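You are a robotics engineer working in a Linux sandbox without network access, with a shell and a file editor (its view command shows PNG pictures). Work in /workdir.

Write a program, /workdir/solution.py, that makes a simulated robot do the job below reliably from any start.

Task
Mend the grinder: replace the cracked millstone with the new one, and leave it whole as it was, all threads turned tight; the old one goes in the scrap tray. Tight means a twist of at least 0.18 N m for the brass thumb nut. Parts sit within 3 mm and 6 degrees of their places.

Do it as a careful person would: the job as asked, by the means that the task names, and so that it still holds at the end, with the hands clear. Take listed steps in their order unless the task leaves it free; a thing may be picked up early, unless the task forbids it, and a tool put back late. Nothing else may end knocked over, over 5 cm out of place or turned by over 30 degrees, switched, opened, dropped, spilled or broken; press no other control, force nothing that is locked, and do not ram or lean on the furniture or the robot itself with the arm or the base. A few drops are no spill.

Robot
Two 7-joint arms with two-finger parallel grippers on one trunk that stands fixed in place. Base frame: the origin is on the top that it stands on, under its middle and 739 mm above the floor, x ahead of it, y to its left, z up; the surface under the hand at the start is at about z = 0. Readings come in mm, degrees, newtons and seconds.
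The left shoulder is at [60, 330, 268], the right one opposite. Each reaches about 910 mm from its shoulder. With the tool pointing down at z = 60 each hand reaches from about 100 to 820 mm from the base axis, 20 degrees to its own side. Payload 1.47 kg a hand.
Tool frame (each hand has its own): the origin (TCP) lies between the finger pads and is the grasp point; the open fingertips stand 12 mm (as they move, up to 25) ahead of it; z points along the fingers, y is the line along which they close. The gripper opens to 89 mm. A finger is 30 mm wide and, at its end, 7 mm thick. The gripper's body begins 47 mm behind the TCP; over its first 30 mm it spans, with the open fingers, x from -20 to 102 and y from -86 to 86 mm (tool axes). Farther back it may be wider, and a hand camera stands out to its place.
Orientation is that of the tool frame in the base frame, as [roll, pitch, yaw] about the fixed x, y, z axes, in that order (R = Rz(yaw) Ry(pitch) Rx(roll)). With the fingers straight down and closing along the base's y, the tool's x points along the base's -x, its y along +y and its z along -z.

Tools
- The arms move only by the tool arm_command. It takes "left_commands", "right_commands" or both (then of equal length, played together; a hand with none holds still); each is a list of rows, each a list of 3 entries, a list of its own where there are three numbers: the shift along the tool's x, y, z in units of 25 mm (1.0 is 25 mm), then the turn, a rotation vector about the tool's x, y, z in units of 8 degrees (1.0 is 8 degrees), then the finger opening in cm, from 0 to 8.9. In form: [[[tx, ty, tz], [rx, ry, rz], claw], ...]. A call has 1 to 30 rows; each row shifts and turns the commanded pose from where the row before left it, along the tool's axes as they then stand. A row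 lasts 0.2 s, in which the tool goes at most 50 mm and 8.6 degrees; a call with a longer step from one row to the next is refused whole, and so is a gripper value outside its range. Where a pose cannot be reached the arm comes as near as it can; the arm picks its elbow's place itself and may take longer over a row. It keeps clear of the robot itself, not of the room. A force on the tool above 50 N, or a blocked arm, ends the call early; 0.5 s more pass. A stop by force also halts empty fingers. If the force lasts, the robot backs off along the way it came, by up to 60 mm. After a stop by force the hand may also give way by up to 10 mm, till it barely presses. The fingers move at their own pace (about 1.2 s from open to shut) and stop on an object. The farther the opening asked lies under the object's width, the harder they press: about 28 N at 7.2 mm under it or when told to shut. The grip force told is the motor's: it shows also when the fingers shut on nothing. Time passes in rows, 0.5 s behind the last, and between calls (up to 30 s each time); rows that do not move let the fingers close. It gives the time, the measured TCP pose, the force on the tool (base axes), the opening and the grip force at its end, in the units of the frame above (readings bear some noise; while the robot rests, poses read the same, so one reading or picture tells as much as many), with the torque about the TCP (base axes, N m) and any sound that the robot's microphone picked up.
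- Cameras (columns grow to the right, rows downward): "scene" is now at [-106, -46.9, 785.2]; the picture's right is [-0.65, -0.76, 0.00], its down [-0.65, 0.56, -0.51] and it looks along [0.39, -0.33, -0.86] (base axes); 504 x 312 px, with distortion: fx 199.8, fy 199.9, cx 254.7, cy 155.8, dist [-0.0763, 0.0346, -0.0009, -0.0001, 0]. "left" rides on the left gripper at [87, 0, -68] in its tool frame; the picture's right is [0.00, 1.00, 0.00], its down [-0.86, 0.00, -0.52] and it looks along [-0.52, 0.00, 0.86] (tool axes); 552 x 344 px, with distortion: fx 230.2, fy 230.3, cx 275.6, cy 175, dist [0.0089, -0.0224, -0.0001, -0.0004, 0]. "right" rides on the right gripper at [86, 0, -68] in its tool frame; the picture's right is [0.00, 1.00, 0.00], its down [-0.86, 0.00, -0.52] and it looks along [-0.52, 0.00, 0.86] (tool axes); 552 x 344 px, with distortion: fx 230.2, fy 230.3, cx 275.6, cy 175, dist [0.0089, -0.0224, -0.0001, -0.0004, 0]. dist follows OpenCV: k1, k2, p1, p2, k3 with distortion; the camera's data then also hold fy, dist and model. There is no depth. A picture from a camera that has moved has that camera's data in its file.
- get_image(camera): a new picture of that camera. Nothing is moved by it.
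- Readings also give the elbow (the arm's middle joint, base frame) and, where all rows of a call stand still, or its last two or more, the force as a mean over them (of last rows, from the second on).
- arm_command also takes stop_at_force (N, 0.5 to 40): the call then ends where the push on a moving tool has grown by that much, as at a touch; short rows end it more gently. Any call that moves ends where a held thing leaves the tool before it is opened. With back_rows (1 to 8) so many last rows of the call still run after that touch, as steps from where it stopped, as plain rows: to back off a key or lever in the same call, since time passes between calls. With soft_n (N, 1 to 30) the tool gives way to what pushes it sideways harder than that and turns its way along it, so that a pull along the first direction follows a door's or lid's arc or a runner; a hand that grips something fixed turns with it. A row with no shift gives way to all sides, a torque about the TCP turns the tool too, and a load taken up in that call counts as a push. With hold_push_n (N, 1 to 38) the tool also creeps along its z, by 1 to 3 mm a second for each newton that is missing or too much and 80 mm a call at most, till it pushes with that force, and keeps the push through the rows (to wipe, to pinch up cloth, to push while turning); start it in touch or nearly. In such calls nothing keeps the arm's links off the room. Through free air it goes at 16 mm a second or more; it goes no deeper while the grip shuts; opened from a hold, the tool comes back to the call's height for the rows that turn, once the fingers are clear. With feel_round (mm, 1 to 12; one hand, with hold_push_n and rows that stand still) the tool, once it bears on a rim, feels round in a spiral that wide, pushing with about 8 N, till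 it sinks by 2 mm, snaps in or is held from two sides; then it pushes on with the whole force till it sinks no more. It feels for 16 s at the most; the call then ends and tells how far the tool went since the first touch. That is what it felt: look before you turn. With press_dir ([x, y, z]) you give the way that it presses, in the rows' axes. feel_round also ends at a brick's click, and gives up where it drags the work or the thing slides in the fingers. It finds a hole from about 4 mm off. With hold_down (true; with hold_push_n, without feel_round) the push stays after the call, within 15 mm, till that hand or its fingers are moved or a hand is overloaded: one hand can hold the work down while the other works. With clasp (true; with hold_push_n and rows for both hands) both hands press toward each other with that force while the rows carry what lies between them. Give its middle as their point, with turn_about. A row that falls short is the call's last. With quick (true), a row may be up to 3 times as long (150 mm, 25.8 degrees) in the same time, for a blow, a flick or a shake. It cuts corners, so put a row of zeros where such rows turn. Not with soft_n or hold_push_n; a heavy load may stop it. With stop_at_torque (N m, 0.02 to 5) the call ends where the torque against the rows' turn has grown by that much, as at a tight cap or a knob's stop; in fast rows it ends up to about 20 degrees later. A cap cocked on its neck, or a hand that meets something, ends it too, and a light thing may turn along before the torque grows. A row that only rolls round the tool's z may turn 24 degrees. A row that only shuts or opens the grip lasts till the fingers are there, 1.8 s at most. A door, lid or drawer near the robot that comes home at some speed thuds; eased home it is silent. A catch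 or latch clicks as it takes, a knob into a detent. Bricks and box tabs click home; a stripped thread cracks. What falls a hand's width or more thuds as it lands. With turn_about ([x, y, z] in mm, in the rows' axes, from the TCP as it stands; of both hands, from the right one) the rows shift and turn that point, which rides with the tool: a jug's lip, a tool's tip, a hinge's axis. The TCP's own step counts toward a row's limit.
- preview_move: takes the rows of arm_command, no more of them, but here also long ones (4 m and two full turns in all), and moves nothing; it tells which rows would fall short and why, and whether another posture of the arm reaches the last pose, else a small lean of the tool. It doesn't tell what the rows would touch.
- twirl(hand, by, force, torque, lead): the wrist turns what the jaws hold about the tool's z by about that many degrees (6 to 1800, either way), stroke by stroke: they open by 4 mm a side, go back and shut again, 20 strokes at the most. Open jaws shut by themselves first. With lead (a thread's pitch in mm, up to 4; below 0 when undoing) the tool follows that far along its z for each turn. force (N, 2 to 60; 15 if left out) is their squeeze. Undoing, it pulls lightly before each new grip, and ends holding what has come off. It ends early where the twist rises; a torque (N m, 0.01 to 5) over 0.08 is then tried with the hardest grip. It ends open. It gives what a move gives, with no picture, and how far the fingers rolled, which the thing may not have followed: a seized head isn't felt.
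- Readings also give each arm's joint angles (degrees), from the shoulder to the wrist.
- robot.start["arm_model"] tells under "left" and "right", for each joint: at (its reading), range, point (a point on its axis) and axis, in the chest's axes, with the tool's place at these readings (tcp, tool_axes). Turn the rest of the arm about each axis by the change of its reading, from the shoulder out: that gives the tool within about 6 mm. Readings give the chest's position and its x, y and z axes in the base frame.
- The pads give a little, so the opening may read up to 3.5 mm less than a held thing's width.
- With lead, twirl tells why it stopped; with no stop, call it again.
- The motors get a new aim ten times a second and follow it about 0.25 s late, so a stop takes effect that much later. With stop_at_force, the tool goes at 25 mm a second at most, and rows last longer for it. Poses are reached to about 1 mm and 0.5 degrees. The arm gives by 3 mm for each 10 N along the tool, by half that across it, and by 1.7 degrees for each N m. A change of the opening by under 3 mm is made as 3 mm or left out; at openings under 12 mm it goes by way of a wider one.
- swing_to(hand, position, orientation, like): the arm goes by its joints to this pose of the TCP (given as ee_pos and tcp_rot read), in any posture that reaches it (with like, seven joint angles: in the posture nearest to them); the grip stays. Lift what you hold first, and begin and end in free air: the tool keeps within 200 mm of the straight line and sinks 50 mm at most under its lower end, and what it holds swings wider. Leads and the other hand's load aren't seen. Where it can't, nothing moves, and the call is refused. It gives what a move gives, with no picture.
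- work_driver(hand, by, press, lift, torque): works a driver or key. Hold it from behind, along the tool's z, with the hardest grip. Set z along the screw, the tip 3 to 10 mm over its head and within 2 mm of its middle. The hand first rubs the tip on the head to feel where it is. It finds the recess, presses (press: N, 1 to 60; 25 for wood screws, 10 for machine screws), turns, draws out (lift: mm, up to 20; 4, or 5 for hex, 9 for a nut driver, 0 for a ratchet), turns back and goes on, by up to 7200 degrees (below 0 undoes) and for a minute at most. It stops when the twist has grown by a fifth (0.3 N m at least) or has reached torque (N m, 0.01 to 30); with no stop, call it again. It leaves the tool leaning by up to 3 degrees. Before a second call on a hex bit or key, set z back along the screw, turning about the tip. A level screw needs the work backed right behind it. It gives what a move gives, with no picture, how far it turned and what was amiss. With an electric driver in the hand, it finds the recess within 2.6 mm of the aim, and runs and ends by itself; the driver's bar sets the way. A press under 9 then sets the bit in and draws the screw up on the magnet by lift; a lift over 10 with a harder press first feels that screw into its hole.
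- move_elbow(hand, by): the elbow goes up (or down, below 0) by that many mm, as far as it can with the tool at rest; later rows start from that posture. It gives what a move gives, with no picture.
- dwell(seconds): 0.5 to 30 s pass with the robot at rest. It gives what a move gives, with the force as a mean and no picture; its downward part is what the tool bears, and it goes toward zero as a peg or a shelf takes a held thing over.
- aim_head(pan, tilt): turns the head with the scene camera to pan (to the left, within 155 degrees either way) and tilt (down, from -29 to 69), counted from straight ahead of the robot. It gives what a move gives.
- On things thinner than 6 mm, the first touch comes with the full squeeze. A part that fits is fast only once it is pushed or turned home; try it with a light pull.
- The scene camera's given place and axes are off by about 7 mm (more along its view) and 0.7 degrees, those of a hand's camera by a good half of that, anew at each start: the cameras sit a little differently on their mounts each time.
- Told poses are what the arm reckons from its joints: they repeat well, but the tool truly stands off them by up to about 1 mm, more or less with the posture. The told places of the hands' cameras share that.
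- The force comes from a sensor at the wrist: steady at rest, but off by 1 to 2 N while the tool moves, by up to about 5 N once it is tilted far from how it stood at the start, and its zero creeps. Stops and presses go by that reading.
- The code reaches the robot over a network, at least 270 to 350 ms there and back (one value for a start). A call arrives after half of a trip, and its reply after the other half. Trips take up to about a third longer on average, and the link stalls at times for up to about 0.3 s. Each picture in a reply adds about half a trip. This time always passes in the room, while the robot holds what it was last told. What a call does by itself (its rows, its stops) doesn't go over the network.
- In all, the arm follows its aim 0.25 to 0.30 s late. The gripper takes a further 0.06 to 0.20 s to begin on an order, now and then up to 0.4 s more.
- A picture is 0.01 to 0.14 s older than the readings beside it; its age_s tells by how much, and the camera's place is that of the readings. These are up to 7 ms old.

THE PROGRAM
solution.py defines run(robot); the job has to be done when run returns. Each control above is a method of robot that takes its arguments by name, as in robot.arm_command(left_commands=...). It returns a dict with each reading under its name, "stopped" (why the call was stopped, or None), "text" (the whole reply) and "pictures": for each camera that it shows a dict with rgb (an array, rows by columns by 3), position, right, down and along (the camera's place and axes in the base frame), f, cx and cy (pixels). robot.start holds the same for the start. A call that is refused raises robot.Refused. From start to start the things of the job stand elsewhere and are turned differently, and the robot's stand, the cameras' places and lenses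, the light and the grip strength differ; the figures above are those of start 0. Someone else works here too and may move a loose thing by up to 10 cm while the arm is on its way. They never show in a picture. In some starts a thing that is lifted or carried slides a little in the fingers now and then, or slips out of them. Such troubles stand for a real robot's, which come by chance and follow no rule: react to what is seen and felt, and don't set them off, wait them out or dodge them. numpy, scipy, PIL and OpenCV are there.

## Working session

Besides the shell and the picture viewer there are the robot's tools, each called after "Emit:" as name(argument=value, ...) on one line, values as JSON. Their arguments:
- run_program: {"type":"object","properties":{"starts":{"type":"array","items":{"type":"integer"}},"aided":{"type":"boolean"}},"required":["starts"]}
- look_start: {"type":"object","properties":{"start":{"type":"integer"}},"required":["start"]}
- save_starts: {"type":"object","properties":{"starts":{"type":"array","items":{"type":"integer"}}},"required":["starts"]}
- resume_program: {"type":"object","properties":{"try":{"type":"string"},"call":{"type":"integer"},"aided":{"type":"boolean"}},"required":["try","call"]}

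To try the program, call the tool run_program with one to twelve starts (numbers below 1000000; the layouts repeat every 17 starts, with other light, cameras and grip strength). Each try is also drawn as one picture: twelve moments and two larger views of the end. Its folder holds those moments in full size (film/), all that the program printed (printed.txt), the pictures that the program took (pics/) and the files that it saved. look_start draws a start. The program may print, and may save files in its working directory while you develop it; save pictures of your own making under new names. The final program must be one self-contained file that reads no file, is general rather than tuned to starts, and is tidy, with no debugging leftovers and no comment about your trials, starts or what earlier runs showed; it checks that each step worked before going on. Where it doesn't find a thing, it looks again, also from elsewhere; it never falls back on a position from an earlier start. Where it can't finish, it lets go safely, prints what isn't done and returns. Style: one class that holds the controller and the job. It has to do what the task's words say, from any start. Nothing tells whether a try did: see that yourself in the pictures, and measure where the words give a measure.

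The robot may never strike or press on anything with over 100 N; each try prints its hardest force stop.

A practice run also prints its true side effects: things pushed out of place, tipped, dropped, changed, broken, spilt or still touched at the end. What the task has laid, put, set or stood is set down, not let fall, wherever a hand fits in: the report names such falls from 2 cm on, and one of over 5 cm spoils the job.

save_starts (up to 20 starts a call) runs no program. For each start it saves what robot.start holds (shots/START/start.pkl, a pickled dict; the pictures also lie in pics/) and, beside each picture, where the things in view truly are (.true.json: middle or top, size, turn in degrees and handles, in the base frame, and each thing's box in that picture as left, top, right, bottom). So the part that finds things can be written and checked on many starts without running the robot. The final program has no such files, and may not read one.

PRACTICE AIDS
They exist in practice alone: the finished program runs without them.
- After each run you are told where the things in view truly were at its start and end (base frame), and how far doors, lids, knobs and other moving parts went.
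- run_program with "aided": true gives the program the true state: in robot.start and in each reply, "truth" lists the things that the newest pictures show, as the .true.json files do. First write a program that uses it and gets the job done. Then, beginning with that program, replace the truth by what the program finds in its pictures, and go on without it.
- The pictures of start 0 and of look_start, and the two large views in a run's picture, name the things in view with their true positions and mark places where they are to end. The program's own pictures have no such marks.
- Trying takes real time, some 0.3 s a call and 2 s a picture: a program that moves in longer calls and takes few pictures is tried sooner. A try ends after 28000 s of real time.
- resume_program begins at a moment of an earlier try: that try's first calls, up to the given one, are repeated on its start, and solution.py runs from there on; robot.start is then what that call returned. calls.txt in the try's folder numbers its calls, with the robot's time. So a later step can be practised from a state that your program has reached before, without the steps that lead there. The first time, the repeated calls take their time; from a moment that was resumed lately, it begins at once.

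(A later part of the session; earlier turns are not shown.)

```bash
cd /workdir && sed -n 1,470p src/b_job.py
```

```text
# ---------------------------------------------------------------------- the controller

class GrinderJob:
    """Controller and job.

    LookupError means that a step went amiss and can be tried again, RuntimeError that the job can't go on.
    """

    def __init__(self, robot):
        self.robot = robot
        self.state = dict(robot.start)
        self.arms = {hand: read_arm(self.state, hand) for hand in HANDS}
        self.claw = {hand: self.opening(hand) for hand in HANDS}
        self.mounts = {hand: (HAND_CAMERA, 0.0) for hand in HANDS}  # the camera's pose on the hand, and how sure it is
        self.offsets = {hand: [] for hand in HANDS}  # between the tool's place as its camera and its reading tell it
        self.table_colour = {}
        self.rests = {}
        self.room = None
        self.busy = self.worker = HANDS[0]
        self.station_yaw = None
        self.stack = ["base", *STRIPPING[::-1]]
        self.proud = 0.0  # how far the top of the stack stands above its seat
        self.places = {}
        self.held = None
        self.strayed = set()  # things that have to be looked for
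        self.unsure = set()  # parts that may have toppled
        self.spoilt = []  # stances that didn't work
        self.inspected = self.scrapped = self.tight = False

    # ------------------------------------------------------------------ readings and plain moves

    def offset(self, hand):
        return np.median(self.offsets[hand] or [np.zeros(3)], 0)

    def tool(self, hand):
        return (self.state[f"{hand}_ee_pos"] + self.offset(hand),
                Rotation.from_euler("xyz", self.state[f"{hand}_tcp_rot"], degrees=True).as_matrix())

    def stance(self, hand):
        position, axes = self.tool(hand)
        return np.r_[position, heading(axes[:, 1]) + 90, np.degrees(np.arctan2(-axes[2, 0], -axes[2, 2]))]

    def joints(self, hand):
        return np.array(self.state[f"{hand}_joint angles"])

    def opening(self, hand):
        return self.state[f"{hand}_opening"]

    def load_pose(self):
        return compose(self.tool(self.held.hand), self.held.pose)

    def stray(self, name, trouble="isn't where it was"):
        """Note that a thing has to be looked for, and break off the step."""
        self.strayed.add(name)
        if name in TILTS:
            self.unsure.add(name)
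            if name in self.stack:
                self.stack.remove(name)
                self.places[name], self.proud = self.places["base"], 0.0
        raise LookupError(f"the {name} {trouble}")

    def call(self, control, **arguments):
        """Use a control and keep its readings. Gives why it stopped, if it did."""
        try:
            self.state.update(getattr(self.robot, control)(**arguments))
        except self.robot.Refused as refusal:
            return f"refused ({refusal})"
        stop, held = self.state["stopped"], self.held
        if held and ("left the tool" in (stop or "") or self.opening(held.hand) < GRIPS[held.name][0] - 7):
            origin, axes = self.load_pose()
            self.places[held.name] = upright(origin * [1, 1, 0], heading(axes[:, 0]))
            self.held, self.claw[held.hand] = None, wide(held.name)
            self.stray(held.name, "slipped out of the fingers")
        return stop

    def rows(self, hand, steps, **options):
        """Play steps in the tool's axes, one to a row."""
        self.busy = hand
        commands = [[(step[:3] / 25).tolist(), (step[3:] / 8).tolist(), self.claw[hand] / 10]
                    for step in np.array(steps, float)]
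        return self.call("arm_command", **{f"{hand}_commands": commands}, **options)

    def follow(self, hand, stances, **options):
        """Pass through the stances, a row for each; more where the step is too long for one."""
        path = [self.stance(hand)]
        for stance in stances:
            change = np.r_[stance[:3] - path[-1][:3], wrap(stance[3:] - path[-1][3:])]
            count = int(max(np.linalg.norm(change[:3]) / 44, np.hypot(*change[3:]) / 7)) + 1
            path += list(path[-1] + change * np.arange(1, count + 1)[:, None] / count)
        for part in np.array_split(path[1:], (len(path) - 2) // 30 + 1):
            poses = [self.tool(hand), *zip(part[:, :3], attitudes(part))]
            steps = [step_between(before, after) for before, after in zip(poses, poses[1:])]
            stop = self.rows(hand, steps, **options)
            if stop:
                return stop
            if (np.abs(step_between(self.tool(hand), poses[-1])) > [4, 4, 4, 1.7, 1.7, 1.7]).any():
                return "the arm fell short"
        return None

    def line(self, hand, stance, step=20.0, **options):
        """Go straight to the stance."""
        start = self.stance(hand)
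        change = stance - start
        change[3] = wrap(change[3])
        count = int(max(np.linalg.norm(change[:3]) / step, np.hypot(*change[3:]) / 6)) + 1
        return self.follow(hand, start + change * np.arange(1, count + 1)[:, None] / count, **options)

    def rise(self, hand, z):
        """Go straight up to the height, minding a snag."""
        stance = self.stance(hand)
        if z > stance[2] + 2 and self.line(hand, stance + lifted(z - stance[2]), 5, stop_at_force=12):
            raise LookupError(f"the {hand} hand was held back on its way up")

    def sink(self, hand, stance, ledges=(), force=4.0):
        """Go across and down to the stance till a touch; slowly where the TCP nears a ledge's height."""
        heights = [self.stance(hand)[2]]
        while heights[-1] > stance[2]:
            below = [ledge + 2.5 for ledge in ledges if ledge - 2 < heights[-1]]
            heights.append(max(min(heights[-1] - 0.6, max(below + [heights[-1] - 5])), stance[2]))
        return self.follow(hand, [np.r_[stance[:2], z, stance[3:]] for z in heights], stop_at_force=force)

    def reach_down(self, hand, stance):
        if self.sink(hand, stance):
            self.spoil(stance, f"the {hand} hand touched something on its way down")

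    def spoil(self, stance, trouble):
        """Note that the stance is to be shunned, and break off the step."""
        self.spoilt.append(stance)
        raise LookupError(trouble)

    def set_claw(self, hand, opening):
        self.claw[hand] = min(opening, 89)
        self.rows(hand, np.zeros((1, 6)))

    def roll(self, hand, angle, **options):
        """Turn the tool about its own axis; above zero is clockwise for a tool that points down."""
        count = int(abs(angle) / 20) + 1
        return self.rows(hand, [(0, 0, 0, 0, 0, angle / count)] * count, **options)

    # ------------------------------------------------------------------ the room and ways through it

    def map_room(self, views):
        """Find the table, the wall behind it and what stands on it: space is free where the table shows behind it."""
        cells = GRID_ORIGIN + GRID_STEP * np.moveaxis(np.indices(GRID_SIZE), 0, -1)
        ground, free = cells[:, :, 0] * [1, 1, 0], np.zeros(GRID_SIZE, bool)
        for view in views:
            table = cv2.morphologyEx((view.tints["table"] > 0.5).astype(np.uint8), cv2.MORPH_OPEN, np.ones((4, 4)))
            for name, pose in self.places.items():
                points = placed(pose, hull(self.shape(name)))
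                if ((points - view.eye[0]) @ view.eye[1][:, 2]).min() > 50:
                    patch = cv2.convexHull(project(view, np.vstack([points, points * [1, 1, 0]])).astype(np.int32))
                    cv2.fillConvexPoly(table, patch, 1)
                    cv2.polylines(table, [patch], True, 1, 9)
            free |= sample(table, project(view, cells)) > 0
        labels, _ = ndimage.label(ndimage.binary_opening(free[..., 0], np.ones((3, 3))))
        near = labels[np.linalg.norm(ground, axis=-1) < 450]
        if not near.any():
            raise RuntimeError("the table isn't in sight")
        top = labels == np.bincount(near[near > 0]).argmax()
        middle, size, angle = cv2.minAreaRect(ground[top][:, :2].astype(np.float32))
        middle, outward = np.r_[middle, 0], bearing(angle + 90 * (size[0] > size[1]))
        length = middle + np.linspace(-0.45, 0.45, 40)[:, None] * max(size) * np.cross(UP, outward)
        shades = [np.nanmedian([sample(view.tints["bright"], project(view, length + side * outward), np.nan)
                                for view in views]) for side in np.array([1, -1]) * (min(size) / 2 + 20)]
        if shades[1] < shades[0]:
            outward = -outward
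        inside = np.all([np.abs((ground - middle) @ bearing(angle + 90 * k)) < size[k] / 2 - 25 for k in (0, 1)]
                        + [apart(ground, arm.foot) > 125 for arm in self.arms.values()], 0)
        filled = np.logical_and.accumulate(~free, -1) & inside[..., None]
        self.room = SimpleNamespace(
            wall=(outward, outward @ middle + min(size) / 2), table=top, ground=ground,
            margin=ndimage.distance_transform_edt(top) * GRID_STEP,
            gaps=ndimage.distance_transform_edt(~filled) * GRID_STEP - GRID_STEP / 2)

    def shape(self, name):
        return stacked(self.stack) if name == "base" else SHAPES[name]

    def floor_at(self, point):
        """The height of what a part would rest on at the point."""
        for name, height in (("tray", TRAY_FLOOR), ("base", PLINTH)):
            if name in self.places and within(SHAPES[name], placed(invert(self.places[name]), np.r_[point[:2], 8])):
                return height
        return 0

    def gaps(self, hand, points, skip=()):
        """The distance of the points from all that the hand's arm must keep clear of, save the things in skip."""
        flat, other = points.reshape(-1, 3), HANDS[hand == HANDS[0]]
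        outward, distance = self.room.wall
        cells = np.clip(np.round((flat - GRID_ORIGIN) / GRID_STEP).astype(int), 0, np.array(GRID_SIZE) - 1)
        over_grid = np.maximum(flat[:, 2] - GRID_ORIGIN[2] - GRID_STEP * GRID_SIZE[2], 0)
        gaps = np.minimum(distance - flat @ outward, np.hypot(self.room.gaps[tuple(cells.T)], over_grid))
        rest, balls = self.rests[other], hand_balls(89)[-9:]
        centres, radii = arm_balls(self.arms[other], rest.joints)
        head = np.outer(np.linspace(0.1, 1, 14), self.robot.start["pictures"]["scene"]["position"])
        centres = np.vstack([centres, placed((rest.stance[:3], attitudes(rest.stance)), balls[:, :3]), head])
        gaps = np.minimum(gaps, (cdist(flat, centres) - np.r_[radii + 20, balls[:, 3] + 30, [45] * len(head)]).min(1))
        things = [(self.shape(name), pose) for name, pose in self.places.items() if name not in skip]
        things += [(GRINDER_BULK, self.places[name]) for name in self.places.keys() & {"base"} if name not in skip]
        for shape, pose in [*things, (ARM_FOOT, upright(self.arms[other].foot))]:
            extent = hull(shape)
            near = (apart(flat, pose[0]) < extent[:, 0].max() + 110) & (flat[:, 2] < extent[:, 2].max() + 110)
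            gaps[near] = np.minimum(gaps[near], gap_to(shape, pose, flat[near]))
        return gaps.reshape(points.shape[:-1])

    def load_points(self):
        """Points all round the held part, in the tool's axes."""
        return placed(self.held.pose, hull(SHAPES[self.held.name]))

    def hand_clearance(self, hand, stances, opening, skip=(), laden=False):
        """The room left around the hand at each stance; if laden, around its load too."""
        balls, arm = hand_balls(opening), self.arms[hand]
        if laden:
            balls = np.vstack([balls, np.pad(self.load_points(), ((0, 0), (0, 1)))])
        centres = balls[:, :3] @ np.swapaxes(attitudes(stances), -1, -2) + stances[..., None, :3]
        gaps = np.min([self.gaps(hand, centres, skip), gap_to(ARM_FOOT, upright(arm.foot), centres),
                       np.linalg.norm(centres - arm.points[1], axis=-1) - 75], 0)
        return (gaps - balls[:, 3]).min(-1)

    def arm_clearance(self, hand, joints, reached):
        """The room left around the arm, and within its joints' travel; far below zero where it doesn't reach."""
        centres, radii = arm_balls(self.arms[hand], joints)
        room = (self.gaps(hand, centres[..., 3:, :]) - radii[3:]).min(-1) - 10
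        return np.where(reached, np.minimum(room, ease(self.arms[hand], joints)), -1000)

    def rate(self, hand, stances, opening, skip=(), laden=False, heights=(HOVER, 0)):
        """The least room that hand and arm have as they come down over each stance through these heights."""
        paths = stances[:, None] + lifted(heights)
        return np.minimum(self.hand_clearance(hand, paths, opening, skip, laden),
                          self.arm_clearance(hand, *natural_postures(self.arms[hand], paths))).min(-1)

    def way(self, hand, goal):
        """The stances on a roomy and short way round the arm's foot to the goal; None if no way is free."""
        arm, laden = self.arms[hand], bool(self.held) and self.held.hand == hand
        ways = routes(*to_polar(arm, np.array([self.stance(hand), goal])))
        rows = legs(ways, *((28, 6) if laden else (44, 6.5)))
        best, least = None, np.inf
        for batch in np.array_split(rows.sum(1).argsort(), len(ways) // 16):
            if rows[batch[0]].sum() > least - 3:
                break
            paths = from_polar(arm, along(ways[batch], rows[batch].max(0)))
            room = np.minimum(self.hand_clearance(hand, paths, max(self.opening(hand), self.claw[hand]), (), laden),
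                              self.arm_clearance(hand, *postures(arm, self.joints(hand), paths)))
            ends = [room[:, [k]] + 0.2 * np.linalg.norm((paths - paths[:, [k]])[..., :3], axis=-1) for k in (0, -1)]
            cost = rows[batch].sum(1) + 1.5 * (np.minimum(np.min(ends, 0), 28) - room).max(1)
            cost += np.maximum(15 - room[:, -1], 0)
            cost[(room.min(1) < np.minimum(room[:, [0, -1]].min(1) - 1, 4)) | (room[:, -1] < -8)] = np.inf
            if cost.min() < least:
                best, least = batch[cost.argmin()], cost.min()
        return None if best is None else from_polar(arm, along(ways[best], rows[best]))

    def cross(self, hand, goal):
        path = self.way(hand, goal)
        stop = "there is no free way" if path is None else self.follow(hand, path)
        if stop:
            self.spoil(goal, f"the {hand} hand didn't get where it should: {stop}")

    def retire(self, hand):
        if np.linalg.norm((self.stance(hand) - self.rests[hand].stance)[:3]) > 20:
            self.cross(hand, self.rests[hand].stance)

    def travel(self, hand, goal):
        """Go to the stance, with the other hand out of the way, and raise an elbow that has sunk aside."""
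        self.retire(HANDS[hand == HANDS[0]])
        self.cross(hand, goal)
        natural = natural_postures(self.arms[hand], goal[None, None])[0][0, 0]
        elbows = arm_frames(self.arms[hand], np.array([natural, self.joints(hand)]))[2][:, 3]
        if elbows[1, 2] < elbows[0, 2] - 6:
            self.call("move_elbow", hand=hand, by=200)

    # ------------------------------------------------------------------ looking

    def look(self, camera):
        """A new picture, with all that is needed to measure in it."""
        picture = self.robot.get_image(camera=camera)["pictures"][camera]
        rgb = picture["rgb"].astype(np.float32)
        if camera not in self.table_colour:
            colours = colour(rgb)
            reddish = (colours[..., 0] > 0.25) & (np.abs(colours[..., 1] - 0.2) < 0.27)
            if reddish.mean() < 0.02:
                raise RuntimeError(f"the {camera} camera doesn't show the table")
            self.table_colour[camera] = np.median(colours[reddish], 0)
        view = SimpleNamespace(
            rgb=rgb, edges=edge_field(rgb), tints=tint_maps(rgb, self.table_colour[camera]), eye=camera_pose(picture),
            f=picture["f"], fy=picture.get("fy", picture["f"]), cx=picture["cx"], cy=picture["cy"],
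            dist=picture.get("dist", [0] * 5), tool=None, opening=None, load=None)
        if camera in HANDS:
            view.tool, view.opening = compose(view.eye, invert(HAND_CAMERA)), self.opening(camera)
            self.offsets[camera].append(view.tool[0] - self.state[f"{camera}_ee_pos"])
            if view.opening > 85 and self.mounts[camera][1] < 0.8:
                self.calibrate(camera, view)
            view.eye = compose(view.tool, self.mounts[camera][0])
            if self.held and self.held.hand == camera:
                view.load = SHAPES[self.held.name], compose(view.tool, self.held.pose)
        return view

    def calibrate(self, hand, view):
        """Find where the camera truly sits on the hand, from how it shows the open fingers."""
        shape, pose, frame = finger_shape(view.opening), view.tool, view.tool[1]
        view = without(view, "opening")
        for steps in (lattice((14, 2), (8, 0.5), (14, 2)), lattice((2, 0.5), (1, 0.25), (2, 0.5))):
            pose = shifted(pose, frame, search(view, shape, pose, frame, steps)[0])
        pose, support = fit(view, shape, pose, frame, (20, 20, 20, 0, 0, 0))
        if support > max(self.mounts[hand][1], 0.6):
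            self.mounts[hand] = compose(invert(pose), view.eye), support

    def recognise(self, name, view, pose, reach):
        """The pose near the given one that suits the thing best, in any way that it may lie, and its score."""
        guesses, yaw = [pose], heading(pose[1][:, 0])
        if name == "base":
            guesses = [upright(pose[0], yaw + 90 * k) for k in range(4)]
            if "crank" not in self.stack:
                guesses = [max(guesses, key=lambda guess: guess[1][:, 0] @ self.places["base"][1][:, 0])]
        elif name in self.unsure:
            ground = placed(pose, middle_of(name))
            ground[2] = self.floor_at(ground)
            guesses = [resting(name, ground, yaw + spin, tilt) for tilt in TILTS[name]
                       for spin in (range(0, 360, 12) if tilt % 180 and name != "crank" else [0])]
        found = [match(view, self.shape(name), guess, reach, 12 * (name in PERIODS)) for guess in guesses]
        return max(found, key=lambda result: result[1] + 0.06 * (tilt_of(result[0]) < 1))

    def find(self, name, views):
        """Look for a thing all over the table. Tells whether the views show it, and notes where."""
        ground = self.room.ground[ndimage.binary_dilation(self.room.table, iterations=8)]
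        origins = (ground[:, None] + [(0, 0, 0), (5, 5, 0), (0, 5, 0), (5, 0, 0)]).reshape(-1, 3)
        for other, pose in self.places.items():
            if other not in (name, "tray", *self.strayed):
                origins = origins[apart(origins, pose[0]) > (55 if other == "base" else 30)]
        yaws = np.arange(0, PERIODS.get(name, 15), 15)
        scores = np.array([[likeness(view, name, origins, yaw) for view in views] for yaw in yaws])
        total, found = (scores.max(1) + scores.mean(1)) / 2, []
        for _ in range(4):
            k, i = np.unravel_index(total.argmax(), total.shape)
            pose, score = self.recognise(name, views[scores[k, :, i].argmax()], upright(origins[i], yaws[k]), 14)
            found.append((pose, score * total[k, i] ** (0.5 if name in self.unsure else 1)))
            total[:, apart(origins, origins[i]) < 45] = 0
        pose, score = max(found, key=lambda result: result[1])
        if score < (0.25 if name == "base" else 0.5):
            return False
        self.places[name] = pose
        self.strayed.discard(name)
        return True

    def outlooks(self, name):
        """Stances from which to look for a thing: down on its last place from two sides, then from afar."""
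        hands = sorted(HANDS, key=lambda hand: hand != self.busy)
        for hand in hands if name in self.places else ():
            yaws = np.arange(0, 360, 20)
            stances = stances_at(self.places[name][0] * [1, 1, 0] + 270 * UP - 20 * bearing(yaws), yaws, -19)
            room = self.rate(hand, stances, 89, heights=(0,))
            room -= 0.02 * np.abs(wrap(yaws - self.stance(hand)[3]))
            for _ in range(2):
                if room.max() > 10:
                    yield hand, stances[room.argmax()]
                room[np.abs(wrap(yaws - yaws[room.argmax()])) < 70] = 0
        for aside, hand in product((0, 35, -35, 70, -70), hands):
            arm = self.arms[hand]
            yield hand, from_polar(arm, to_polar(arm, self.rests[hand].stance) + [0, aside, 0, 0, 0])

    def seek(self, name):
        """Look for a thing from one side after another, till it is found."""
        for hand, stance in self.outlooks(name):
            self.claw[hand] = 89
            with suppress(LookupError):
                self.travel(hand, stance)
                if self.find(name, [self.look(hand)]):
                    return
        raise RuntimeError(f"the {name} is nowhere to be seen")

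    def locate(self, name, view, reach):
        """Measure how a thing lies on the table, near where it should be."""
        pose, score = self.recognise(name, view, self.places[name], reach)
        spin = 3 * (name in PERIODS or 1 < tilt_of(pose) < 179)
        (origin, axes), support = fit(view, SHAPES[name], pose, LEVEL, (3, 3, 1, 0, 0, spin))
        if score < 0.45 or support < 0.4:
            self.stray(name)
        self.places[name] = np.r_[origin[:2], pose[0][2]], axes
        return self.places[name]

    def locate_base(self, view, height):
        """Measure where the grinder's axis is at this height. It is never taken for granted, as it yields to a push."""
        origin, axes = self.places["base"]
        pose = np.r_[origin[:2], height], axes
        step, score = search(view, stacked(self.stack, None, -height), pose, LEVEL, lattice((16, 1), (16, 1)),
                             (0.004, 0.004, 0, 0, 0, 0))
        if score < 0.35:
            self.stray("base")
        (origin, axes), _ = fit(view, stacked(self.stack, ["base"], -height), shifted(pose, LEVEL, step), LEVEL,
                                (3, 3, 1.5, 0.3, 0.3, 1))
        self.places["base"] = upright(origin - height * UP, heading(axes[:, 0]))

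    def locate_top(self, view):
        """Measure how the topmost part sits on the grinder; one that has fallen may hang anywhere on the spindle."""
        name, (origin, axes) = self.stack[-1], self.places["base"]
        shape, frame = stacked(self.stack, [name], -SEATS[name]), axes
        pose = origin + (SEATS[name] + self.proud) * UP, axes @ turn([0, CRANK_SAG * (name == "crank"), 0])
        spin = (12, 1.5) if name == "crank" else None
        steps = lattice((2, 1), (2, 1), (4 if name == "nut" else 2, 1), None, None, spin)
        if name in self.unsure:
            shape, reach = SHAPES[name], (SPINDLE_TOP - SEATS[name]) / 2
            steps = lattice((3, 1.5), (3, 1.5), (reach + 1, 1), None, None, spin) + np.eye(6)[2] * (reach - self.proud)
        step, score = search(view, shape, pose, frame, steps, (0.01, 0.01, 0.0003, 0, 0, 0.002))
        slack = (1.5, 1.5, 1, 0, 0.5, 3) if name == "crank" else (1.5, 1.5, 1, 0, 0, 0)
        pose, support = fit(view, shape, shifted(pose, frame, step * [0, 0, 1, 1, 1, 1]), frame, slack,
                            step * [1, 1, 0, 0, 0, 0])
        if score < 0.4 or support < 0.35:
            self.stray(name, "isn't in its seat")
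        proud = pose[0][2] - origin[2] - SEATS[name]
        self.proud = proud if proud > (0 if name == "nut" else 3) else 0.0
        self.unsure.discard(name)
        return np.r_[pose[0][:2], origin[2] + SEATS[name] + self.proud], pose[1]

    def locate_load(self, view):
        """Measure how the held part lies in the fingers: it can slide along the pads and pivot between them."""
        (shape, pose), frame = view.load, turn(self.stance(self.held.hand)[3] * UP)
        view, costs = without(view, "load"), (0.006, 0, 0.004, 0, 0.002, 0)
        slack = np.array([2, 0.5, 0.6, 0, 0.7, 1.5 * (self.held.name == "crank")])
        near, near_score = search(view, shape, pose, frame, lattice((3, 1), (1, 0.5), (2, 1)), costs)
        far, far_score = search(view, shape, pose, frame, lattice((8, 1), None, (12, 1), None, (16, 4)), costs)
        if far_score > near_score + 0.05:
            pose, support = fit(view, shape, shifted(pose, frame, far), frame, slack * [1, 1, 3, 1, 4, 1])
        else:
            pose, support = fit(view, shape, pose, frame, slack, near)
        self.held.seen = support > 0.3
        if self.held.seen:
            self.held.pose = compose(invert(view.tool), pose)

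    # ------------------------------------------------------------------ choosing grips and places

    def choose_station(self):
        """Pick the arm that does the work, and the side from which it reaches in under the spindle's top."""
        origin, axes = self.places["base"]
        offs, choices = np.arange(-150, 151, 15), []
        for hand, arm in self.arms.items():
            azimuth = heading(origin - arm.foot)
            tops = np.vstack([mounting_stances("nut", origin + SEATS["nut"] * UP, azimuth + np.array([0, -90, 90])),
                              mounting_stances("crank", origin + SEATS["crank"] * UP, heading(-axes[:, 0]))])
            sides = mounting_stances(NEW, origin + SEATS[NEW] * UP, azimuth + offs)
            room = np.minimum(self.rate(hand, sides, 89, ["base"], heights=(170, 85, 0)),
                              self.rate(hand, tops, 50, ["base"], heights=(55, 0)).min())
            merit = np.minimum(room, 20) + 0.1 * room - 0.02 * (np.abs(offs) + apart(origin, arm.foot))
            merit += 6 * (hand == self.worker and self.station_yaw is not None)
            choices += [choice for choice in zip(merit, room, [hand] * len(offs), azimuth + offs) if choice[1] > -5]
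        if not choices:
            raise RuntimeError("neither arm has room to work on the grinder")
        *_, self.worker, self.station_yaw = max(choices)

    def best_grip(self, name, pose, options):
        """The best of the stances that the options hold for each hand, to grip the part at the pose."""
        skip = [name] + ["tray"] * (self.floor_at(pose[0]) == TRAY_FLOOR)
        handles = placed(pose, np.array([HANDLES[name], middle_of(name)]))
        grips = [SimpleNamespace(merit=-np.inf, room=-np.inf)]
        for hand, stances in options.items():
            if len(stances):
                off = np.abs(to_polar(self.arms[hand], stances)[:, 3])
                room = np.where(off < 172, self.rate(hand, stances, wide(name), skip), -1000)
                merit = np.minimum(room, 16) + 0.15 * room - 0.02 * off + 0.12 * np.minimum(stances[:, 4], 0)
                merit -= 5 * (hand != self.worker) + 0.3 * apart(stances, handles[:, None]).min(0) + 100 * (room < -3)
                for spoilt in self.spoilt:
                    merit -= 12 * (apart(stances, spoilt) < 15) * (np.abs(wrap(stances - spoilt)[:, 3:]).max(1) < 18)
                k = merit.argmax()
                grips.append(SimpleNamespace(hand=hand, stance=stances[k], room=room[k], merit=merit[k]))
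        return max(grips, key=lambda grip: grip.merit)

    def next_grip(self, name, pose):
        """The best grip that gets the part on: one that rights it, or that takes it to the tray or the grinder."""
        stances = handle_stances(name, pose)
        if tilt_of(pose) > 8:
            options = dict.fromkeys(HANDS, stances[[rights(stance, pose) for stance in stances]])
```

```bash
cd /workdir && sed -n 470,940p src/b_job.py
```

```text
            options = dict.fromkeys(HANDS, stances[[rights(stance, pose) for stance in stances]])
        elif name == OLD:
            there, options = handle_stances(name, upright(self.tray_floor())), {}
            for hand in HANDS:
                leans = there[self.rate(hand, there, wide(name), [name, "tray"]) > 8, 4]
                options[hand] = stances[np.isin(stances[:, 4], leans)]
        else:
            yaws = [heading(-pose[1][:, 0])] if name == "crank" else np.arange(0, 360, 10)
            options = {self.worker: mounting_stances(name, pose[0], yaws)}
        return self.best_grip(name, pose, options)

    def choose_grip(self, name):
        """The grip that gets a part on; where that has no room, any with which it can be taken elsewhere."""
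        pose = self.places[name]
        grip = self.next_grip(name, pose)
        if grip.room < 8 or grip.merit < 0:
            other = self.best_grip(name, pose, dict.fromkeys(HANDS, handle_stances(name, pose)))
            grip = other if other.merit > grip.merit + 3 else grip
        if grip.room < -3:
            raise RuntimeError(f"no hand has room to take the {name}")
        return grip

    def tray_floor(self):
        return np.r_[self.places["tray"][0][:2], TRAY_FLOOR]

    def load_stances(self, points, yaws):
        """The stances with these yaws in which the held part rests on the points."""
        origin, axes = self.held.pose
        stances = stances_at(points, yaws, resting_lean(axes[:, 2]))
        tools = attitudes(stances)
        stances[..., :2] -= (tools @ origin)[..., :2]
        stances[..., 2] -= (tools[..., 2, :] @ np.vstack([self.load_points(), origin]).T).min(-1)
        return stances

    def choose_spot(self):
        """A free place for the held part, from which it can be taken for its next step, and the hand's yaw there."""
        name, hand = self.held.name, self.held.hand
        foot, base = self.arms[hand].foot, self.places["base"][0]
        spots, margin = self.room.ground[::3, ::3].reshape(-1, 3), self.room.margin[::3, ::3].ravel()
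        azimuth, free = heading((spots - foot).T), self.gaps(hand, spots + 10 * UP) - GRIPS[name][0] / 2
        cost = 0.06 * apart(spots, base) - 0.3 * np.minimum(free, 80) + 0.3 * np.maximum(120 - margin, 0)
        cost += 0.05 * np.abs(azimuth - heading(base - foot)) + np.maximum(np.abs(azimuth) - 110, 0)
        for other in {NEW, "tray"} & set(self.places):
            cost += 0.3 * np.maximum(190 - apart(spots, self.places[other][0]), 0)
        usable = np.all([margin > 75, free > 30, apart(spots, foot) < 640, np.hypot(*spots.T[:2]) > 190]
                        + [apart(spots, arm.foot) > 240 for arm in self.arms.values()]
                        + [apart(spots, spoilt) > 80 for spoilt in self.spoilt], 0)
        offs = np.arange(-165, 166, 15)
        swivel = np.abs(offs - to_polar(self.arms[hand], self.stance(hand))[3]) + np.abs(offs) / 2
        order = np.flatnonzero(usable)[cost[usable].argsort()]
        for batch in np.array_split(order, len(order) // 60 + 1) if len(order) else ():
            stances = self.load_stances(spots[batch, None], azimuth[batch, None] + offs)
            room = self.rate(hand, stances.reshape(-1, 5), wide(name), laden=True).reshape(len(batch), -1)
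            total = np.where(room > 12, cost[batch, None] + 0.05 * swivel - 0.7 * room, np.inf)
            for k in total.min(1).argsort()[:np.isfinite(total).any(1).sum()]:
                stance = stances[k, total[k].argmin()]
                pose = compose((stance[:3], attitudes(stance)), self.held.pose)
                if self.next_grip(name, pose).room > 12 and self.way(hand, stance + lifted(HOVER)) is not None:
                    return spots[batch[k]], stance[3]
        raise RuntimeError(f"there is no free place for the {name}")

    # ------------------------------------------------------------------ taking and setting down

    def close_on(self, name, hand, pose):
        """Shut the fingers on the part that lies at the pose; they draw it to their middle."""
        self.set_claw(hand, 0)
        if abs(self.opening(hand) - GRIPS[name][0]) > 5:
            self.set_claw(hand, wide(name))
            self.spoilt.append(self.stance(hand))
            self.stray(name, "wasn't between the fingers")
        if name != "crank" and tilt_of(pose) < 1:
            pose = upright(pose[0], self.stance(hand)[3])
        origin, axes = compose(invert(self.tool(hand)), pose)
        origin[1] -= min(placed((origin, axes), np.array([HANDLES[name], middle_of(name)]))[:, 1], key=abs)
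        self.held = SimpleNamespace(name=name, hand=hand, pose=(origin, axes), seen=True)

    def let_go(self):
        name, hand, self.held = self.held.name, self.held.hand, None
        self.set_claw(hand, GRIPS[name][0] + 14)

    def pick(self, name):
        """Take a part from the table, looking again on the way, since it may have been moved."""
        planned, grip = self.places[name], self.choose_grip(name)
        hand, self.claw[grip.hand] = grip.hand, wide(name)
        self.travel(hand, grip.stance + lifted(HOVER))
        pose = self.locate(name, self.look(hand), 24)
        self.unsure.discard(name)
        if apart(pose[0], planned[0]) > 8 or pose[1][:, 2] @ planned[1][:, 2] < 0.96:
            return
        self.reach_down(hand, carried(grip.stance, planned, pose))
        pose = self.locate(name, self.look(hand), 6)
        stance = carried(grip.stance, planned, pose)
        if abs((stance - self.stance(hand))[:3] @ bearing(stance[3])) > 1.3:
            self.line(hand, stance, stop_at_force=4)
        self.close_on(name, hand, pose)
        del self.places[name]
        self.rise(hand, stance[2] + HOVER)

    def set_down(self, point, yaw):
        """Set the held part down on the point by touch, and see that it stays there."""
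        name, hand = self.held.name, self.held.hand
        stance = self.load_stances(point, yaw)
        self.travel(hand, stance + lifted(HOVER))
        view = self.look(hand)
        self.locate_load(view)
        around = ring(GRIPS[name][0] / 2 + 8, 0, 24) + point
        around = around[visible(view, around)]
        if point[2] == TRAY_FLOOR:
            self.locate("tray", view, 24)
            point = self.tray_floor()
        elif len(around) > 5 and sample(view.tints["table"], project(view, around)).mean() < 0.6:
            self.spoil(stance, f"the place chosen for the {name} isn't free")
        stance = self.load_stances(point, yaw)
        stance[2] = max(stance[2], point[2] + finger_depth(GRIPS[name][0], stance[4]))
        self.line(hand, stance + lifted(30), stop_at_force=8)
        touched = self.sink(hand, stance - lifted(12), stance[2] + np.array([1, -3, -7]), 2)
        if not touched or self.stance(hand)[2] > stance[2] + (8 if self.held.seen else 16):
            self.spoil(stance, f"the {name} didn't meet the table where it should")
        origin, axes = self.load_pose()
        self.places[name] = upright(np.r_[origin[:2], point[2]], heading(axes[:, 0]))
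        if axes[2, 2] < 0.98 or not self.held.seen:
            self.places[name] = origin, axes
            self.unsure.add(name)
        self.let_go()
        self.rise(hand, stance[2] + HOVER)
        self.locate(name, self.look(hand), 9)

    def park(self):
        self.set_down(*self.choose_spot())

    def scrap(self):
        """Lay the old stone in the tray; where the grip on it can't get in there, stand it aside for another."""
        hand = self.held.hand
        stances = self.load_stances(self.tray_floor(), np.arange(0, 360, 10))
        grip = self.best_grip(OLD, upright(self.tray_floor()), {hand: stances})
        if grip.room < 6 or grip.merit < -5:
            self.park()
            return
        self.set_down(self.tray_floor(), grip.stance[3])
        self.scrapped = apart(self.places[OLD][0], self.tray_floor()) < 20 and tilt_of(self.places[OLD]) < 8

    # ------------------------------------------------------------------ work on the grinder

    def over_grinder(self, name):
        """The stance that grips the part in its seat, and the one from which the hand goes down to it."""
        origin, axes = self.places["base"]
        yaw = {"nut": heading(origin - self.arms[self.worker].foot), "crank": heading(-axes[:, 0])}
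        stance = mounting_stances(name, origin + SEATS[name] * UP, yaw.get(name, self.station_yaw))
        return stance, stance + lifted(max(OVER_SPINDLE - SEATS[name], 50))

    def inspect(self):
        """Take a close look at the grinder, and settle which arm works on it from which side."""
        self.choose_station()
        self.claw[self.worker] = 89
        self.travel(self.worker, self.over_grinder("nut")[1])
        view, shape = self.look(self.worker), stacked(self.stack)
        pose, _ = self.recognise("base", view, self.places["base"], 24)
        step, _ = search(view, shape, pose, LEVEL, lattice(*[None] * 5, (180 if "crank" in self.stack else 10, 1)))
        self.places["base"] = shifted(pose, LEVEL, step)
        self.locate_base(view, SEATS["crank"])
        self.choose_station()
        self.inspected = True

    def look_at_top(self):
        """Measure the grinder and its topmost part from where the working hand is."""
        view = self.look(self.worker)
        self.locate_base(view, min(SEATS[self.stack[-1]] + self.proud + 10, 205))
        return self.locate_top(view)

    def approach(self):
        """Bring the open fingers to just above the topmost part on the grinder, and measure how it sits."""
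        name, hand = self.stack[-1], self.worker
        self.claw[hand] = wide(name)
        stance, hover = self.over_grinder(name)
        self.travel(hand, hover)
        if name in self.unsure:
            self.look_at_top()
        elif hover[2] > stance[2] + self.proud + 60:
            self.locate_base(self.look(hand), SEATS[name] + 40)
        if hover[2] > stance[2] + self.proud + 60:
            self.reach_down(hand, self.over_grinder(name)[0] + lifted(self.proud + 45))
        return self.look_at_top()

    def take_off(self):
        """Lift the topmost part off the spindle."""
        name, hand = self.stack[-1], self.worker
        origin, axes = pose = self.approach()
        level = stance = mounting_stances(name, origin, self.over_grinder(name)[0][3])
        if name == "crank":
            sag, hub = np.degrees(np.arcsin(-axes[2, 0])), placed(pose, middle_of(name))
            level = np.r_[hub[:2], level[2], heading(-axes[:, 0]), 0]
            stance = np.r_[hub + turn(sag * axes[:, 1]) @ (level[:3] - hub), level[3], -sag]
        self.reach_down(hand, stance)
        if name == "nut":
            self.unscrew(stance)
        else:
            self.close_on(name, hand, pose)
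        self.stack.pop()
        self.proud = 0.0
        if name == "crank":
            self.line(hand, level + lifted(2), 1.5)
        self.rise(hand, self.over_grinder(name)[1][2])

    def turn_back(self, stance):
        """Roll the open hand round to the stance."""
        arm = self.arms[self.worker]
        angle = to_polar(arm, self.stance(self.worker))[3] - to_polar(arm, stance)[3]
        if abs(angle) > 12:
            self.roll(self.worker, angle - 5 * np.sign(angle))
        self.line(self.worker, stance)

    def thread_holds(self):
        """Whether the thread keeps the gripped nut from following a light pull."""
        return self.rows(self.worker, [(0, 0, -0.6, 0, 0, 0)] * 10, stop_at_force=4) is not None

    def unscrew(self, stance):
        """Undo the nut by half turns, till a light pull finds it free. Ends holding it."""
        hand, seated = self.worker, stance - lifted(self.proud)
        if self.proud < 2:
            self.call("twirl", hand=hand, by=-40, force=40, lead=-PITCH)
        for _ in range(20):
            self.claw[hand] = GRIPS["nut"][0] + 12
            self.turn_back(seated + [0, 0, self.proud, -90, 0])
            self.close_on("nut", hand, upright(np.r_[seated[:2], SEATS["nut"] + self.proud]))
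            self.roll(hand, -180)
            self.proud = min(self.proud + PITCH / 2, THREAD)
            if not self.thread_holds():
                return
            self.let_go()
        raise LookupError("the nut doesn't come off")

    def screw_down(self):
        """Run the nut down by half turns till it is snug, tighten it, and see that it sits on the crank."""
        hand = self.worker
        seated = mounting_stances("nut", self.approach()[0] - self.proud * UP, self.over_grinder("nut")[0][3])
        self.reach_down(hand, seated + lifted(self.proud))
        for _ in range(20):
            self.claw[hand] = GRIPS["nut"][0] + 12
            self.turn_back(seated + [0, 0, self.proud, 90, 0])
            self.close_on("nut", hand, upright(np.r_[seated[:2], SEATS["nut"] + self.proud]))
            snug = self.roll(hand, 180, stop_at_torque=SNUG_TORQUE)
            self.proud = max(self.proud - PITCH / 2, 0)
            self.let_go()
            if snug:
                break
        self.turn_back(seated + [0, 0, self.proud, 30, 0])
        stop = self.call("twirl", hand=hand, by=180, force=40, torque=TIGHT_TORQUE, lead=PITCH)
        self.set_claw(hand, wide("nut"))
        self.rise(hand, self.over_grinder("nut")[1][2])
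        self.look_at_top()
        self.tight = "rose to the torque" in (stop or "") and self.proud < 2.5

    def mountable(self):
        """Whether the held part lies in the working hand as the grinder needs it."""
        name, stance = self.held.name, self.load_stances(np.zeros(3), 0)
        ahead, _, above, _, lean = stance - mounting_stances(name, np.zeros(3), 0)
        axes = attitudes(stance) @ self.held.pose[1]
        return (self.held.hand == self.worker and self.held.seen and axes[2, 2] > 0.99 and -3 < above < 9
                and abs(ahead) < (2.5 if name == "nut" else 8) and abs(lean) < (3 if name == "nut" else 6)
                and (name != "crank" or axes[0, 0] < -0.97))

    def take_aim(self, yaw):
        """Measure the held part and the grinder in one picture. Gives the stance that brings it into its seat."""
        name, view = self.held.name, self.look(self.worker)
        self.locate_load(view)
        if not self.mountable():
            raise LookupError(f"the {name} has shifted in the fingers")
        self.locate_base(view, min([*LEDGES[name], 205]))
        origin, axes = self.places["base"]
        if name == "crank":
            yaw = heading(axes[:, 0]) + self.stance(self.worker)[3] - heading(self.load_pose()[1][:, 0])
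        elif name == "hopper":
            origin = self.locate_top(view)[0] - SEATS["cover"] * UP
        return self.load_stances(origin + (SEATS[name] + THREAD * (name == "nut")) * UP, yaw)

    def work_down(self, aim, ledges):
        """Get a part on that stops short of the aim: with a firmer push, and on the spindle's steps by feeling round."""
        hand, slender = self.worker, self.held.name not in ("cover", "hopper")
        for _ in range(3):
            here = self.stance(hand)
            if not aim[2] + 3 < here[2] < ledges[0] + (3 if slender else -3):
                return
            self.sink(hand, np.r_[here[:2], aim[2] - 6, aim[3:]], ledges, 5)
            if slender and np.abs(self.stance(hand)[2] - ledges[:-1]).min() < 3:
                self.rows(hand, np.zeros((2, 6)), hold_push_n=4, feel_round=3, press_dir=list(-self.tool(hand)[1][2]))

    def feel_in(self, aim):
        """Let the held part down to the aim; where it stays on a ledge, try the likeliest place not yet tried."""
        name, hand = self.held.name, self.worker
        ledges = aim[2] + np.array([*LEDGES[name], SEATS[name]]) - SEATS[name]
        offsets = lattice((3, 0.2), (3, 0.2))[:, :3]
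        odds = (1 + np.square(offsets / [1.6, 1, 1]).sum(1)) ** -2.5
        offsets = offsets @ turn(aim[3] * UP).T
        for _ in range(12):
            best = offsets[ndimage.gaussian_filter(odds.reshape(31, 31), 3).argmax()]
            if not self.sink(hand, aim + np.r_[best[:2], -6, 0, 0], ledges, 2):
                break
            self.work_down(aim, ledges)
            missed = self.stance(hand) - aim
            if missed[2] < 3:
                return
            odds *= 1 - 0.9 * np.exp(-0.5 * apart(offsets, missed) ** 4)
            self.rise(hand, max(self.stance(hand)[2], ledges[0]) + 3.5)
        raise LookupError(f"the {name} doesn't go into its seat")

    def put_on(self):
        """Put the held part into its seat and see that it sits; of the nut, start the thread."""
        name, hand = self.held.name, self.worker
        stance, hover = self.over_grinder(name)
        yaw = stance[3] + 88 * (name == "nut")
        self.travel(hand, self.load_stances(self.places["base"][0] + (SEATS[name] + hover[2] - stance[2]) * UP, yaw))
        aim = self.take_aim(yaw)
        if name in ("cover", "hopper"):
            self.reach_down(hand, aim + lifted(LEDGES[name][0] - SEATS[name] + 38))
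            aim = self.take_aim(yaw)
        self.feel_in(aim)
        if name == "nut":
            self.roll(hand, 175, hold_push_n=3)
            if not self.thread_holds():
                raise LookupError("the nut's thread didn't take")
        self.stack.append(name)
        self.proud = (THREAD - PITCH / 2) * (name == "nut")
        self.let_go()
        self.claw[hand] = wide(name)
        self.rise(hand, self.stance(hand)[2] + 45)
        self.look_at_top()
        self.rise(hand, hover[2])

    # ------------------------------------------------------------------ the job

    def get_ready(self):
        """Raise both hands to where their cameras overlook the table, and find the things of the job."""
        for hand, arm in self.arms.items():
            stance = from_polar(arm, np.array([300, to_polar(arm, self.stance(hand))[1], 600, 0, -31]))
            self.claw[hand] = 89
            self.line(hand, stance, 40)
            self.rests[hand] = SimpleNamespace(stance=stance, joints=self.joints(hand))
        views = [self.look(camera) for camera in (*HANDS, "scene")]
        self.map_room(views)
        for name in ("base", "tray", NEW):
            if not self.find(name, views):
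                self.seek(name)
        self.map_room(views)

    def regain(self):
        """Look for a thing that has strayed; on the spindle first, if it was lost over the grinder."""
        name = min(self.strayed)
        if self.held:
            self.park()
            return
        if name in TILTS and apart(self.places[name][0], self.places["base"][0]) < 40:
            self.stack.append(name)
            self.strayed.remove(name)
            del self.places[name]
            with suppress(LookupError):
                self.approach()
            self.back_off()
        if name in self.strayed:
            self.seek(name)
            self.inspected &= name != "base"

    def back_off(self):
        """Go straight up till the hand and its load are clear. A load that sticks on the spindle is left there."""
        hand = self.busy
        if not self.held:
            self.set_claw(hand, max(self.claw[hand], self.opening(hand) + 14 * (self.claw[hand] == 0)))
        stance = self.stance(hand)
        lowest = self.load_pose()[0][2] if self.held else stance[2] - finger_depth(self.opening(hand), stance[4]) - 4
        at_grinder = "base" in self.places and apart(stance, self.places["base"][0]) < 60
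        try:
            self.rise(hand, stance[2] + (OVER_SPINDLE + 12 * (not self.held) if at_grinder else HOVER) - lowest)
        except LookupError:
            if self.held:
                self.abandon_load()
            raise

    def abandon_load(self):
        """Let the held part down till it rests on something, and let go of it."""
        name, hand = self.held.name, self.held.hand
        self.sink(hand, self.stance(hand) - lifted(self.load_pose()[0][2] + 10), force=3)
        self.places[name] = upright(self.load_pose()[0] * [1, 1, 0])
        self.let_go()
        self.stray(name, "had to be left")

    def advance(self):
        """Do the next thing that the state of the job asks for."""
        built = self.stack[1:] == list(BUILDING[:len(self.stack) - 1]) and (not self.proud or "nut" in self.stack)
        due = OLD if not self.scrapped else BUILDING[min(len(self.stack), len(BUILDING)) - 1]
        if self.strayed:
            self.regain()
        elif self.held:
            if self.held.name == OLD:
                self.scrap()
            elif built and self.held.name == due and self.mountable():
                self.put_on()
            else:
                self.park()
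        elif not self.inspected:
            self.inspect()
        elif not built:
            self.take_off()
        elif "nut" in self.stack:
            self.screw_down()
        else:
            self.pick(due)

    def work(self):
        """Advance the job till it is done, backing off after each step that went amiss."""
        self.get_ready()
        tries, trouble = Counter(), "the job doesn't get on"
        while not self.tight:
            stage = tuple(self.stack), self.scrapped
            tries[stage] += 1
            if tries[stage] > 24:
                raise RuntimeError(trouble)
            try:
                self.advance()
            except LookupError as error:
                trouble = str(error)
                with suppress(LookupError):
                    self.back_off()

    def leave(self):
        """Set down what is still held, and take the hands clear."""
        for step in (self.back_off, self.park, self.abandon_load):
            if self.held:
                with suppress(LookupError, RuntimeError):
                    step()
        if self.room:
            with suppress(LookupError):
                self.back_off()
                self.retire(self.busy)

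    def run(self):
        try:
            self.work()
        except RuntimeError as error:
            self.leave()
            left = [f"the {name} isn't on the grinder" for name in BUILDING if name not in self.stack]
            left += ["the cracked millstone isn't in the tray"] * (not self.scrapped)
            left += ["the nut isn't tight"] * (OLD not in self.stack and "nut" in self.stack)
            print(f"Stopped, as {error}. Not done: {'; '.join(left)}.")
        else:
            self.leave()


def run(robot):
    GrinderJob(robot).run()
```

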